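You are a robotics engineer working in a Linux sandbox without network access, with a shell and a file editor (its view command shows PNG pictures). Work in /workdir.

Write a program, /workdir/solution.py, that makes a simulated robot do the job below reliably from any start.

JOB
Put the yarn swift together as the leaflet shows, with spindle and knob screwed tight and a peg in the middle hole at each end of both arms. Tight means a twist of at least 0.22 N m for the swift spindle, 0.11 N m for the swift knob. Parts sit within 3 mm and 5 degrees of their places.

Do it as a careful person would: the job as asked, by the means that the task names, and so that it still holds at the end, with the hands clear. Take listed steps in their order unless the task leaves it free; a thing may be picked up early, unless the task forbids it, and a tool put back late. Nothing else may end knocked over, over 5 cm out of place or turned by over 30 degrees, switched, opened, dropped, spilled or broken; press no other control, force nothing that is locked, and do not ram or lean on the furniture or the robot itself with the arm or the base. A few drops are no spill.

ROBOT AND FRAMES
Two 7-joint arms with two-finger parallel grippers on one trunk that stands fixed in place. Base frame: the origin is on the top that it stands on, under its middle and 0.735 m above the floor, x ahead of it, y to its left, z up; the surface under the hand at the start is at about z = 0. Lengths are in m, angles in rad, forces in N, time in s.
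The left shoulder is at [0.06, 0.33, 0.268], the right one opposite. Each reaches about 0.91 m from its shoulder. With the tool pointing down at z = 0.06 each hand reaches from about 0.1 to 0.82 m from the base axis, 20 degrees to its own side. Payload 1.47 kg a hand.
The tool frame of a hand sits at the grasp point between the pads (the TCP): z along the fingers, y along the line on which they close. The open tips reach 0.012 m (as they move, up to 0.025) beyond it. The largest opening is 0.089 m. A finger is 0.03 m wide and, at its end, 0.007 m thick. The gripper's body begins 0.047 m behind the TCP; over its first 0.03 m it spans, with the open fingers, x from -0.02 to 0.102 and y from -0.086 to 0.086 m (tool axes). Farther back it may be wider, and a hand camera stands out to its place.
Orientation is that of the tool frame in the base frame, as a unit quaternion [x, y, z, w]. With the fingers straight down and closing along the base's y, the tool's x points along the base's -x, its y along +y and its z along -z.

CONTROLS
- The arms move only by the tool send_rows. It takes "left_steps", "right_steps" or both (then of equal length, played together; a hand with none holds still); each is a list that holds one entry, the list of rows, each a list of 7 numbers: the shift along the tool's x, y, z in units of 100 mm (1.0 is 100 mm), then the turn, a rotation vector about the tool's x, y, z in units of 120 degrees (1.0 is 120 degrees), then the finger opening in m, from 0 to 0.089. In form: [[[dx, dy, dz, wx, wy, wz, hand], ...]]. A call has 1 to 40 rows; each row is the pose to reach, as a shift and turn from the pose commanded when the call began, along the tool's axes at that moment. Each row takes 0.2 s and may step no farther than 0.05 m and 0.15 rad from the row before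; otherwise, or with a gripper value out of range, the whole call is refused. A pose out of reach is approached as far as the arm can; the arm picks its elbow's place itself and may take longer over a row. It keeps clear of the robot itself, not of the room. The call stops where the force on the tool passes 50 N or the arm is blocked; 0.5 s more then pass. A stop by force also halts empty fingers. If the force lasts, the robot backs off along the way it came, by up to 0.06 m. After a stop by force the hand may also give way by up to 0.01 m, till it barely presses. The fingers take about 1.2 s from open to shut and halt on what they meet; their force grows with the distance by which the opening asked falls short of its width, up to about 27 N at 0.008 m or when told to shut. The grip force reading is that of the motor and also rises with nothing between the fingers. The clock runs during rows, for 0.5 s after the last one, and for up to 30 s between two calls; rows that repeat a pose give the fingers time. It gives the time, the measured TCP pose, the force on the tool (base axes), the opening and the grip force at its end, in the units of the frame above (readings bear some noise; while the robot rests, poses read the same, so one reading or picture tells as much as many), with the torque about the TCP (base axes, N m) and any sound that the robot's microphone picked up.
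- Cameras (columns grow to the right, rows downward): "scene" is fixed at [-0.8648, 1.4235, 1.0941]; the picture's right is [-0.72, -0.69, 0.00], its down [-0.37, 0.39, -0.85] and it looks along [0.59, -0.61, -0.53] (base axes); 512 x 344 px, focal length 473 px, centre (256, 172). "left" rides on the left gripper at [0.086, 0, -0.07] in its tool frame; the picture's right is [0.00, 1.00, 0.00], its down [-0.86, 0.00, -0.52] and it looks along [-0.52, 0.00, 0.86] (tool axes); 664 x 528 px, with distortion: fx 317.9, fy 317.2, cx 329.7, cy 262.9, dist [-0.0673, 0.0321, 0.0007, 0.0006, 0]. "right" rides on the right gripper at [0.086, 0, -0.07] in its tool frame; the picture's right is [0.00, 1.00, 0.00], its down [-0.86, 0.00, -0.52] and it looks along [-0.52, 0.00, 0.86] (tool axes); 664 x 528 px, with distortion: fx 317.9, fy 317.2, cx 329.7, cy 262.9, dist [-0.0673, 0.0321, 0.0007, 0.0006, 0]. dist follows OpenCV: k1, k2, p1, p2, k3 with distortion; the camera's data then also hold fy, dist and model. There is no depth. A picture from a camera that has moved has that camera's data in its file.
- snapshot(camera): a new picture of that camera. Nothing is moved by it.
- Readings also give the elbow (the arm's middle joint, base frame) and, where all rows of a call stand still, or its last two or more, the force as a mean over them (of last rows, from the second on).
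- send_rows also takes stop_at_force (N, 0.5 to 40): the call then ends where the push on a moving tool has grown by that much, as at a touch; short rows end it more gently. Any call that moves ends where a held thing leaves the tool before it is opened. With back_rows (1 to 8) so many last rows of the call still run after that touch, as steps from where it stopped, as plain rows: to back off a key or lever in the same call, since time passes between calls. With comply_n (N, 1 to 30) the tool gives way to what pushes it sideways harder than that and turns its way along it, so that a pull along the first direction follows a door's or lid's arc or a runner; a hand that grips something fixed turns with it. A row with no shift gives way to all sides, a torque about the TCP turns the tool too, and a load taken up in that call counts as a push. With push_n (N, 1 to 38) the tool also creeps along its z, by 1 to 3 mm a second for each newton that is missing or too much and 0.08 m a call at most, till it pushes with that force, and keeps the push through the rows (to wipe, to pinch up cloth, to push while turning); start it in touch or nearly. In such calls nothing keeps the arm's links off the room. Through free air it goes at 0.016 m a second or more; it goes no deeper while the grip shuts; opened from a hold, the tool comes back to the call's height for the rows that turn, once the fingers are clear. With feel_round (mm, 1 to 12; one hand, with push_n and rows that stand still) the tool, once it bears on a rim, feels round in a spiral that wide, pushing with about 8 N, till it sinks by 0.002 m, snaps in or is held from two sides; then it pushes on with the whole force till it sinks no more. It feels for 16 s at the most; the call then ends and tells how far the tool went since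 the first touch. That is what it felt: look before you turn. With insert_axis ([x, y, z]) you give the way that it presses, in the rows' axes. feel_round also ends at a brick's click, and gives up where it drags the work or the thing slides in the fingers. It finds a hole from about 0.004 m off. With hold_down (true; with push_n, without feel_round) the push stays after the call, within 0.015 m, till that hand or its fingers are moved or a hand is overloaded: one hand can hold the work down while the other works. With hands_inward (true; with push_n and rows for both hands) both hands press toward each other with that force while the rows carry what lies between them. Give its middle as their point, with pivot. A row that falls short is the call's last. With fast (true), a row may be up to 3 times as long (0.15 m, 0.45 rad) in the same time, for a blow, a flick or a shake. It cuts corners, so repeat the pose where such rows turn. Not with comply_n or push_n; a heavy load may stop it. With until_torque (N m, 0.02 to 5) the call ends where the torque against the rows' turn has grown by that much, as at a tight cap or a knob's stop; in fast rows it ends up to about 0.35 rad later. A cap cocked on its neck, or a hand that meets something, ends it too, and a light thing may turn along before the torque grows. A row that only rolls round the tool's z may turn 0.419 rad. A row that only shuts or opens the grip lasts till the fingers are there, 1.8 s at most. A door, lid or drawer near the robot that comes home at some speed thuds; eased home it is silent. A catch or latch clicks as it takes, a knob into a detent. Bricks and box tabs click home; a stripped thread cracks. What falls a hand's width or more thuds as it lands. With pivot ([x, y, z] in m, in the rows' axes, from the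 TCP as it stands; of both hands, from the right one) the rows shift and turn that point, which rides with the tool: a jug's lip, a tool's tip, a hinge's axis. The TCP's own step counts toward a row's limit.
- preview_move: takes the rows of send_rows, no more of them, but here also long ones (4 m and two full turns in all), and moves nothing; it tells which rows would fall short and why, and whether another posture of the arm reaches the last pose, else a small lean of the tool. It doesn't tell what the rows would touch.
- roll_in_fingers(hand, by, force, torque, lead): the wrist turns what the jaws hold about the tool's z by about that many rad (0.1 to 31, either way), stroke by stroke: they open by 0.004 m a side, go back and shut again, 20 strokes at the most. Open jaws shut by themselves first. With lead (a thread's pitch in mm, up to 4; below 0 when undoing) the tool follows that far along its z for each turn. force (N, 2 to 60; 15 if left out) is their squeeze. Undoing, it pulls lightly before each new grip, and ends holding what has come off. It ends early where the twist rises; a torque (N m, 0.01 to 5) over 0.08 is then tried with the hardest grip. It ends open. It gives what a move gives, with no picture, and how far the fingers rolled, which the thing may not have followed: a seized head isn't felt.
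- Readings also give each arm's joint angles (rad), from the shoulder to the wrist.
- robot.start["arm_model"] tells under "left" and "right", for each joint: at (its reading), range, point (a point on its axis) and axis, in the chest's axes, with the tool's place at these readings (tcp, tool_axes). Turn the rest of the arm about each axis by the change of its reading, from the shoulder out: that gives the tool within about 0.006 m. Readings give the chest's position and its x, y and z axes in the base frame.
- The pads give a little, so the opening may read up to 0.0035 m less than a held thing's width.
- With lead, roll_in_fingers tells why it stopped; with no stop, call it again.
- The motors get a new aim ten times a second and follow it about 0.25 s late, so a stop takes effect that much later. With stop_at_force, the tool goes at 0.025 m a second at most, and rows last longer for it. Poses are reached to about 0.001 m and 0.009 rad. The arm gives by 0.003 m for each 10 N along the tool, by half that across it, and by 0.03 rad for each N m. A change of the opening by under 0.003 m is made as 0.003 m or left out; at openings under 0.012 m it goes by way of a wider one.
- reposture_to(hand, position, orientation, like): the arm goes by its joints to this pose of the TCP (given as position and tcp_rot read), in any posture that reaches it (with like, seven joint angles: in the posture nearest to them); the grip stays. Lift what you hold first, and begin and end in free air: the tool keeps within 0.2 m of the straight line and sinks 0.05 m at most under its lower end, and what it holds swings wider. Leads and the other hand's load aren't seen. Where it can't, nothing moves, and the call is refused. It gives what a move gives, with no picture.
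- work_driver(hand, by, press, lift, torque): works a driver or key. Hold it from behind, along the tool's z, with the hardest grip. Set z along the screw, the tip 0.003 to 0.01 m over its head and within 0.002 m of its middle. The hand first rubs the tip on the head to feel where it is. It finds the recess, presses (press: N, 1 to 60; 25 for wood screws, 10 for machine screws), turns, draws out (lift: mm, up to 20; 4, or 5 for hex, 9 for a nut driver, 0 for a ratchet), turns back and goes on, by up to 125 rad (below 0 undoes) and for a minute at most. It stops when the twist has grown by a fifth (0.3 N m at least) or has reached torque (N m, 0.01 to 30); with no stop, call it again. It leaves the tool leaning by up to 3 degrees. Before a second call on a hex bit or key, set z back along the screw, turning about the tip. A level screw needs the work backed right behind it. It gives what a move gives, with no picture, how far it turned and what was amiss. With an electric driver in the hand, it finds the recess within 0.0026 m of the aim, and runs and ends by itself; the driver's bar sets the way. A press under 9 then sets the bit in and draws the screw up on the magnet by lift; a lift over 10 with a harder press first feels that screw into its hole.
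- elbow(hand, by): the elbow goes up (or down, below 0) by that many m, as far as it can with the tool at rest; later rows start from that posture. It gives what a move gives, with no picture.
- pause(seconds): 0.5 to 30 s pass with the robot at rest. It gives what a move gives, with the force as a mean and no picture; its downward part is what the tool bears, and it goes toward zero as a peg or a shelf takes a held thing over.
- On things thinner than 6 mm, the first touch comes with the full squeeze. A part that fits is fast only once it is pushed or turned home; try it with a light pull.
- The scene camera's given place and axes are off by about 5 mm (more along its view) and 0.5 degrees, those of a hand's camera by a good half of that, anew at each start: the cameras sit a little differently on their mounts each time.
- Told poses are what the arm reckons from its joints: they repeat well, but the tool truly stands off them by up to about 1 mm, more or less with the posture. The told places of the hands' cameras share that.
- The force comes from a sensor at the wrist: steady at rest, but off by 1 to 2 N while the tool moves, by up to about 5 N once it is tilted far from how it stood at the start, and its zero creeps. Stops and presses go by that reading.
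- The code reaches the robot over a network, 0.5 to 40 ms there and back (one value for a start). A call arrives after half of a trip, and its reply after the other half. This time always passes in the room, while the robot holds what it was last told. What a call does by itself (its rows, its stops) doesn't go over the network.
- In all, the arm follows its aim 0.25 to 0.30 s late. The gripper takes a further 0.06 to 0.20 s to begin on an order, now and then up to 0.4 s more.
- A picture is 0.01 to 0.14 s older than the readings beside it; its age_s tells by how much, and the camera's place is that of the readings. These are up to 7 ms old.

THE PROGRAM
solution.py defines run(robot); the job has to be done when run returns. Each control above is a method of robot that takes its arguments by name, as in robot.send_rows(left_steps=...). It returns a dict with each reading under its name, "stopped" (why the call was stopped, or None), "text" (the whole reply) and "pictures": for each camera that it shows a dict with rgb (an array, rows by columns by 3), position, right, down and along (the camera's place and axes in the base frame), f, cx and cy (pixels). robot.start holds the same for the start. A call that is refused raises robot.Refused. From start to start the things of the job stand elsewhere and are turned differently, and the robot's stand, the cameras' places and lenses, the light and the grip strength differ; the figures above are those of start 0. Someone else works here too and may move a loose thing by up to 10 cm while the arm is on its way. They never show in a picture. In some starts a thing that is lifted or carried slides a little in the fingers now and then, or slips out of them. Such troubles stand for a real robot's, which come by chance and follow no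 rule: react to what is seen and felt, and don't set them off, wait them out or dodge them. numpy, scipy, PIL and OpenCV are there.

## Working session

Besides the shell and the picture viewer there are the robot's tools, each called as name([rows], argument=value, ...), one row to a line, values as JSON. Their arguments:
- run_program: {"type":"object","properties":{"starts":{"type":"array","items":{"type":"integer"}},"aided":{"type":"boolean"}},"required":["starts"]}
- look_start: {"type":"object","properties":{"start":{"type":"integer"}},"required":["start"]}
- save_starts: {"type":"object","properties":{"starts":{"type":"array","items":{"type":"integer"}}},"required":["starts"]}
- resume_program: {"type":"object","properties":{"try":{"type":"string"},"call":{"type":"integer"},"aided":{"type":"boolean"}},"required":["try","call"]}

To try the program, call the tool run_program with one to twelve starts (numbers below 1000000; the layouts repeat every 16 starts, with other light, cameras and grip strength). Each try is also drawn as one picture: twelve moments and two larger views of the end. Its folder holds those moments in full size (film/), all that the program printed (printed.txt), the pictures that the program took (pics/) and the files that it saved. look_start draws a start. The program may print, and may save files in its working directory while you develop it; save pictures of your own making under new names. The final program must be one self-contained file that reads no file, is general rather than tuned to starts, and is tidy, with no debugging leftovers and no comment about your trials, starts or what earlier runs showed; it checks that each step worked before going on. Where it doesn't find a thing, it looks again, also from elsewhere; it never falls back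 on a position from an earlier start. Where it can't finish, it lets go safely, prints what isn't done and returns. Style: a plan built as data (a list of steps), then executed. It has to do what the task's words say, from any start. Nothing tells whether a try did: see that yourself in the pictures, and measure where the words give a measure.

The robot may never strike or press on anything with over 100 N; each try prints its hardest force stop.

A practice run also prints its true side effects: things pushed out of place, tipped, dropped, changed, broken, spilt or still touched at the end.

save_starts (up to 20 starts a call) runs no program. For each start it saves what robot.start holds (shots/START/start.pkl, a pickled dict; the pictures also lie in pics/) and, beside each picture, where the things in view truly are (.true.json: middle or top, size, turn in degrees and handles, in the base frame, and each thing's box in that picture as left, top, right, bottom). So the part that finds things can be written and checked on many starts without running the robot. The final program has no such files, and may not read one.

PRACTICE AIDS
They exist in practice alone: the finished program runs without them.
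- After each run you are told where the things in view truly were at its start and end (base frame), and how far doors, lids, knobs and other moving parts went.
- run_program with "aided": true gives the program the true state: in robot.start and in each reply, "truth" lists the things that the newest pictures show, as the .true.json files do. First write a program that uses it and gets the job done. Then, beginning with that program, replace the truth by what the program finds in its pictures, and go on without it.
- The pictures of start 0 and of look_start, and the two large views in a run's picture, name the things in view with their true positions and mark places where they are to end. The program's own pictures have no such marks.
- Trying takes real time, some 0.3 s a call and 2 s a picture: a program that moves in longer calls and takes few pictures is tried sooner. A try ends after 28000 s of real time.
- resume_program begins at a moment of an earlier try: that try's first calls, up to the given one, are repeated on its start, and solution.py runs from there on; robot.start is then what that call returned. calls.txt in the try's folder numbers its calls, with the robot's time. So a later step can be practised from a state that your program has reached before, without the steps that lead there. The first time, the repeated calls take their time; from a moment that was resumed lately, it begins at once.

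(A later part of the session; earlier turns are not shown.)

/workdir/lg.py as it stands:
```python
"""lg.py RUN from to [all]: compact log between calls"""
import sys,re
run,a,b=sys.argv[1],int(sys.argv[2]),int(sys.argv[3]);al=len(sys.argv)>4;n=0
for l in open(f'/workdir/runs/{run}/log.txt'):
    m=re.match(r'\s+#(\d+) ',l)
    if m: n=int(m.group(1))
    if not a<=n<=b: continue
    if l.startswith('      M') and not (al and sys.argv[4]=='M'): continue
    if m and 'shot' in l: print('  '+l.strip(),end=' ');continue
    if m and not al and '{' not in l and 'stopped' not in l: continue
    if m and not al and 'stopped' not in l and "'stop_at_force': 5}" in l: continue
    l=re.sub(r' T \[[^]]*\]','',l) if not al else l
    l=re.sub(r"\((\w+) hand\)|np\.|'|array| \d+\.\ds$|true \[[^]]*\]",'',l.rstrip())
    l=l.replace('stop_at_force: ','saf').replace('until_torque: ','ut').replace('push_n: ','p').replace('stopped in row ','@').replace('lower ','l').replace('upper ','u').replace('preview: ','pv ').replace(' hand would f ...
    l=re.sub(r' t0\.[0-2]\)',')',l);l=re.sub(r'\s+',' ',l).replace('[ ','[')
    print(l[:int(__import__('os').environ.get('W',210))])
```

```bash
cd /workdir && sed -n '/def screw/,/def steady/p' runs/016_start8/solution.py | cut -c1-160; sed -n '/^def experiment/,$p' runs/016_start8/solution.py | cut -c1-160 | head -50; W=170 python lg.py 016_start8 197 260 all | cut -c1-170 | head -60
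```

```text
def experiment(J):
    L,R=J.hands;sp=J.parts['spindle'];lf=J.parts['lower foot']
    L.rise(0.1);J.park(L);J.straddle(R,sp,STROKE[0]);truth('spindle','lower')
    J.run_down(R,sp);R.look();truth('spindle','lower')
    R.set_opening(0.05);R.aim=R.tcp;R.rise(HOVER);sp.pose=lf.pose@shift(z=0.022);J.sight_swift(R.look());truth('spindle','lower')
    J.park(R);J.steady(L,lf);L.look();truth('spindle','lower')
    az=heading(sp.middle-R.shoulder)
    J.straddle(R,sp,-PI-az-0.9);truth('spindle','lower');checkpoint('held')
    inch(R,0.02,14);R.look();truth('spindle','lower')
    inch(R,-0.02,16);R.look();truth('spindle','lower')
    for tq in (0.2,0.3,0.4,0.5):
        R.send([R.aim@about(z=0.012*k) for k in range(1,40)],until_torque=tq);R.look();truth('spindle','lower')
    R.set_opening(0.05);L.set_opening(0.05);R.rise(HOVER);L.rise(HOVER);J.sight_swift(R.look());truth('spindle','lower');checkpoint('tight')
 #198 398s send l n7 [342.4 206.2 191.1] w50.4 F [0.2 -0.8 -0.6] T [0.09 0.03 -0.03]
 #199 404s send l n22 [134.4 744.4 329.4] w50.4 F [1. -0.3 -0.3] T [0.06 0.16 -0.01]
 #200 404s send l n1 [130.9 744.5 330.4] w50.4 F [0.7 -0.6 -0.4] T [0.1 0.12 0. ]
 #201 409s send r n22 [343.3 101.4 113.5] w49.5 F [-0.1 -0.1 0.4] T [0.01 -0.01 -0.01]
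 #202 413s send r n18 [342.4 101.4 114.1] w49.5 F [-0.2 0. 0.3] T [-0.02 -0.02 -0.02]
  #203 shot 0 right  sight_swift (sh0.97, [(lfoot, 0.97, (342.6 101.2 9.5 y90.2)), (ufoot, 0.99, (342.6 101.2 9.5 y-179.4)), (spindle, 0.80, (342.6 101.2 31.5 y90.4))], e
 #204 415s send r n3 [342.5 101.4 114.1] w49.5 F [0.1 -0.2 0. ] T [0.02 0.03 -0.02]
 #205 418s send r n13 {saf5} [343.1 101. 64.2] w49.5 F [0. -0.5 -0.4] T [0.06 0.01 -0.01]
 #206 420s send r n1 [343. 101.1 64.3] w34.1 F [-0.1 -0.8 0. ] T [0.09 -0.01 -0.02]
 T swift spindle [0.342, 0.101, 0.058] -28.0 0
 T lswift foot [0.342, 0.101, 0.02] -90.0 0
 #207 428s send r n39 {p7, ut0.15} [342.5 101.5 63.3] w34.1 F [-1.5 -2.6 7.8] T [-0.08 0.09 0.01]
 #208 430s send r n1 [342.5 101.5 63.2] w45.5 F [0.2 -0.3 0.3] T [0.02 0.04 -0.02]
 #209 434s send r n22 [343.6 100.1 60.4] w45.5 F [-0.1 -0.7 0.2] T [0.1 0. 0. ]
 #210 437s send r n11 [342.1 101.5 64.2] w45.5 F [0.2 -0.5 0.1] T [0.06 0.03 -0.02]
 #211 438s send r n1 [342.1 101.4 64.2] w33.7 F [-0.1 -0.9 0.5] T [0.01 0. -0.01]
 #212 447s send r n39 {p7, ut0.15} [343.5 101.6 63.7] w33.7 F [0.6 -3.7 7. ] T [-0.02 -0.01 0.02]
 #213 448s send r n1 [343.5 101.5 63.6] w45.5 F [-0.3 -0.3 0.4] T [0.03 -0.04 -0.02]
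 #214 453s send r n22 [341.9 101.3 60.8] w45.5 F [0.3 0. 0.3] T [-0.01 0.05 -0.01]
 #215 456s send r n11 [342.4 101.6 64.3] w45.5 F [-0.3 -0.1 -0.1] T [0. -0.04 -0.02]
 #216 458s send r n1 [342.4 101.7 64.4] w33.7 F [-0.4 0.1 0.3] T [0.02 -0.04 -0.03]
 #217 460s send r n39 {p7, ut0.15} [342.6 101.7 64.2] w33.7 F [-0.1 -0.7 0.6] T [0.04 -0.02 -0.1 ] @10 : TORQUE
  #218 shot 1 right  T swift spindle [0.343, 0.102, 0.057] -167.0 0
 T lswift foot [0.343, 0.102, 0.02] -89.0 0
 #219 461s send r n1 [342.6 101.7 64.2] w50.4 F [0.2 -0.3 0.2] T [0.03 0.04 -0.02]
 #220 463s send r n5 [342.8 101.8 114.4] w50.4 F [0.3 -0.6 0.2] T [0.07 0.06 -0.01]
  #221 shot 2 right  sight_swift (sh0.96, [(lfoot, 0.98, (343.0 101.6 9.6 y90.7)), (ufoot, 0.93, (343.0 101.6 9.6 y-178.9)), (spindle, 1.00, (343.0 101.5 31.6 y90.6))], e
 T swift spindle [0.343, 0.102, 0.057] -167.0 0
 T lswift foot [0.343, 0.102, 0.02] -89.0 0
 #222 469s send r n22 [357.6 -572. 201.7] w50.4 F [-0.1 -0.4 0.2] T [0.05 -0.01 -0.01]
 #223 472s send r n12 [132. -743.4 330.9] w50.4 F [-0.3 0. 0.4] T [0. -0.03 -0.02]
 #225 477s send l n22 [343.7 208.2 91.2] w50.4 F [0.1 -0.5 -0.5] T [0.06 0.01 -0.01]
 #226 478s send l n2 [341.6 207.5 91.1] w50.4 F [0.3 -0.8 -0.5] T [0.1 0.05 -0.04]
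 #227 479s send l n1 [341.6 207.5 90.9] w47.3 F [0. -0.3 -0.4] T [0.03 0.01 -0.01]
 #228 480s send l n3 [341.6 207.5 91. ] w47.3 F [0.1 -0.2 -0.5] T [0.01 0.02 -0.02]
 #229 483s send l n13 {saf5} [341.7 207.3 41.4] w47.3 F [0.1 -0.6 -0.4] T [0.07 0.01 -0.02]
 #230 485s send l n1 [341.9 207.3 41.5] w31.9 F [1.4 -1.3 -0.4] T [0.17 0.06 -0.07]
  #231 shot 3 left  T swift spindle [0.342, 0.101, 0.057] -167.0 0
 T lswift foot [0.342, 0.101, 0.02] -89.0 0
 #232 490s send r n22 [462. -161.9 113.4] w50.4 F [0.1 -1.1 0.1] T [0.13 0.01 -0.01]
 #233 492s send r n11 [341.7 101.3 115. ] w50.4 F [0. -0.1 0.2] T [0. 0.01 -0.02]
  #234 shot 4 right  sight_swift (sh0.97, [(lfoot, 0.99, (343.1 101.5 9.5 y90.8)), (ufoot, 0.94, (343.1 101.5 9.5 y-178.7)), (spindle, 1.00, (343.1 101.5 31.5 y90.8))], e
 #235 494s send r n3 [342.6 101.8 113.9] w50.4 F [0.3 -0.5 0.4] T [0.06 0.05 -0.01]
 #236 497s send r n13 {saf5} [343.1 102.2 64.6] w50.4 F [0.1 -0.2 0.1] T [0.01 0.01 -0.01]
 #237 499s send r n1 [342.6 102. 64.5] w34.1 F [-2.1 -2.3 1.8] T [-0.05 -0.05 0.04]
 T swift spindle [0.342, 0.102, 0.057] -167.0 0
 T lswift foot [0.342, 0.102, 0.02] -89.0 0
=== STEP held call 237
 #238 500s send r n3 [342.6 101.7 64.5] w34.1 F [-1.5 -0.7 0.1] T [0.14 -0.03 0.14]
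 #239 501s send r n3 [342.7 101.9 64.5] w34.1 F [-2.5 -2.6 0.9] T [0.03 -0.06 0.2 ]
 #240 502s send r n3 [342.8 102. 64.5] w34.1 F [-2.7 -2.4 0.8] T [0.06 -0.11 0.13]
 #241 503s send r n3 [342.8 101.9 64.5] w34.1 F [-2. -2.1 0.2] T [0.12 -0.01 0.15]
 #242 504s send r n3 [342.5 101.7 64.4] w34.1 F [-1.2 -2.3 2.7] T [-0.17 0.17 0.19]
 #243 506s send r n3 [342.5 101.7 64.4] w34.1 F [-2.7 -2.9 1.9] T [-0.02 -0.09 0.29]
 #244 507s send r n3 [342.5 101.7 64.4] w34.1 F [-2.4 -2.9 1.6] T [-0.11 0.18 0.33]
 #245 508s send r n3 [342.7 101.6 64.3] w34.1 F [-2.1 -2.8 1. ] T [0.05 0. 0.08]
 #246 509s send r n3 [342.7 101.6 64.3] w34.1 F [-3. -3.1 1.5] T [0.09 -0.15 0.18]
 #247 510s send r n3 [342.8 101.5 64.3] w34.1 F [-2.5 -3. 1.5] T [-0.06 0.11 0.29]
 #248 511s send r n3 [342.8 101.5 64.2] w34.1 F [-2.2 -2.7 1.3] T [-0.02 0.17 0.21]
 #249 512s send r n3 [342.8 101.6 64.1] w34.1 F [-2.8 -3.3 1.6] T [0.03 0.07 0.2 ]
```

```bash
cd /workdir && W=170 python lg.py 016_start8 250 300 all | grep -v "lswift" | cut -c1-130 | sed 's/\[34[0-9. ]*\] w34.1//' | head -60
```

```text
 #250 514s send r n3  F [-2.3 -2.7 1. ] T [0.08 0.01 0.02]
 #251 515s send r n3 [342.9 101.6 64.1] w33.7 F [-2.7 -3.1 1.2] T [0. 0.11 0.26]
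  #252 shot 5 right  T swift spindle [0.342, 0.102, 0.057] -174.0 0
 #253 516s send r n3 [343.1 101.4 64.2] w33.7 F [-0.3 -1.9 0. ] T [0.13 -0.12 -0.18]
 #254 517s send r n3 [343. 101.3 64.1] w33.7 F [0. -0.8 0.4] T [-0.12 0.09 -0.27]
 #255 518s send r n3 [343. 101.3 64.1] w33.7 F [0.4 -0.3 0.1] T [-0.04 0.13 -0.23]
 #256 519s send r n3 [343. 101.3 64.1] w33.7 F [0.1 0. 0.2] T [0.07 0.1 -0.25]
 #257 520s send r n3 [343. 101.4 64.1] w33.7 F [-0.1 -0.7 0.8] T [-0.08 0.08 -0.11]
 #258 522s send r n3 [343. 101.4 64.1] w33.7 F [0.2 0. 0.1] T [0.08 -0.03 -0.22]
 #259 523s send r n3 [343. 101.4 64.1] w33.7 F [-0.1 -0.6 0.7] T [-0.01 -0.12 -0.09]
 #260 524s send r n3 [343. 101.4 64.1] w33.7 F [-0.3 0.1 0.3] T [0. -0.05 -0.17]
 #261 525s send r n3 [343. 101.4 64.1] w33.7 F [0.2 0.1 0.3] T [0.02 -0.04 -0.11]
 #262 526s send r n3 [343. 101.4 64.1] w33.7 F [0.6 -0.1 0.2] T [0.1 0.08 -0.01]
 #263 528s send r n3 [343. 101.4 64.1] w33.7 F [0.4 -0.2 0.1] T [0.04 0.09 -0.06]
 #264 529s send r n3 [343. 101.4 64.1] w33.7 F [0.2 -0.7 0. ] T [0.06 0.07 0. ]
 #265 530s send r n3 [343. 101.4 64.1] w33.7 F [0.2 -0.3 0.5] T [-0.01 0.1 0.03]
 #266 531s send r n3 [343. 101.4 64.1] w33.7 F [0.3 0. 0.4] T [-0.06 0.01 -0.02]
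 #267 532s send r n3 [342.9 101.4 64.1] w33.7 F [0.1 -0.2 0.4] T [0.05 0.09 -0.06]
 #268 533s send r n3 [342.9 101.4 64.1] w33.7 F [0.1 0. -0.1] T [0.02 0.06 -0.07]
  #269 shot 6 right  T swift spindle [0.342, 0.102, 0.057] -157.0 0
 #270 540s send r n39 {ut0.2} [342.8 101.5 64.1] w33.7 F [-0.4 0.6 0.2] T [0.06 0. -0.06] @18 : TORQUE
  #271 shot 7 right  T swift spindle [0.342, 0.102, 0.057] -167.0 0
 #272 546s send r n39 {ut0.3} [342.4 101.6 64.2] w33.2 F [-0.1 1.1 0.4] T [-0.03 0.09 -0.1 ] @14 : TORQUE
  #273 shot 8 right  T swift spindle [0.342, 0.102, 0.057] -171.0 0
 #274 550s send r n39 {ut0.4} [341.9 101.8 64.1] w33.2 F [0. -0.8 1. ] T [-0.09 0.28 -0.07] @11 : TORQUE
  #275 shot 9 right  T swift spindle [0.341, 0.102, 0.057] -174.0 0
 #276 554s send r n39 {ut0.5} [340.9 101.7 64. ] w33.7 F [-1. -0.2 0.2] T [-0.04 -0.01 0.03] @10 : TORQUE
  #277 shot 10 right  T swift spindle [0.341, 0.102, 0.057] -177.0 0
 #278 555s send r n1 [340.9 101.8 64. ] w50.4 F [0.1 -0.2 0.4] T [0.03 0.01 -0.02]
 #279 556s send l n1 [342.1 207.5 41.4] w50.4 F [0.8 -1.1 -0.3] T [0.13 0.1 -0.07]
 #280 558s send r n5 [340.8 102.1 114.2] w50.4 F [0.5 -0.2 0.2] T [0.02 0.09 -0.02]
 #281 559s send l n5 [342.2 208.2 91.5] w50.4 F [0.8 -0.6 -0.3] T [0.07 0.1 -0.07]
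  #282 shot 11 right  sight_swift (sh0.97, [(lfoot, 0.98, (341.4 101.6 9.6 y89.9)), (ufoot, 0.97, (341.4 101.6 9.6 y-179.6)), (spi
 T swift spindle [0.341, 0.102, 0.057] -177.0 0
=== STEP tight call 282
```

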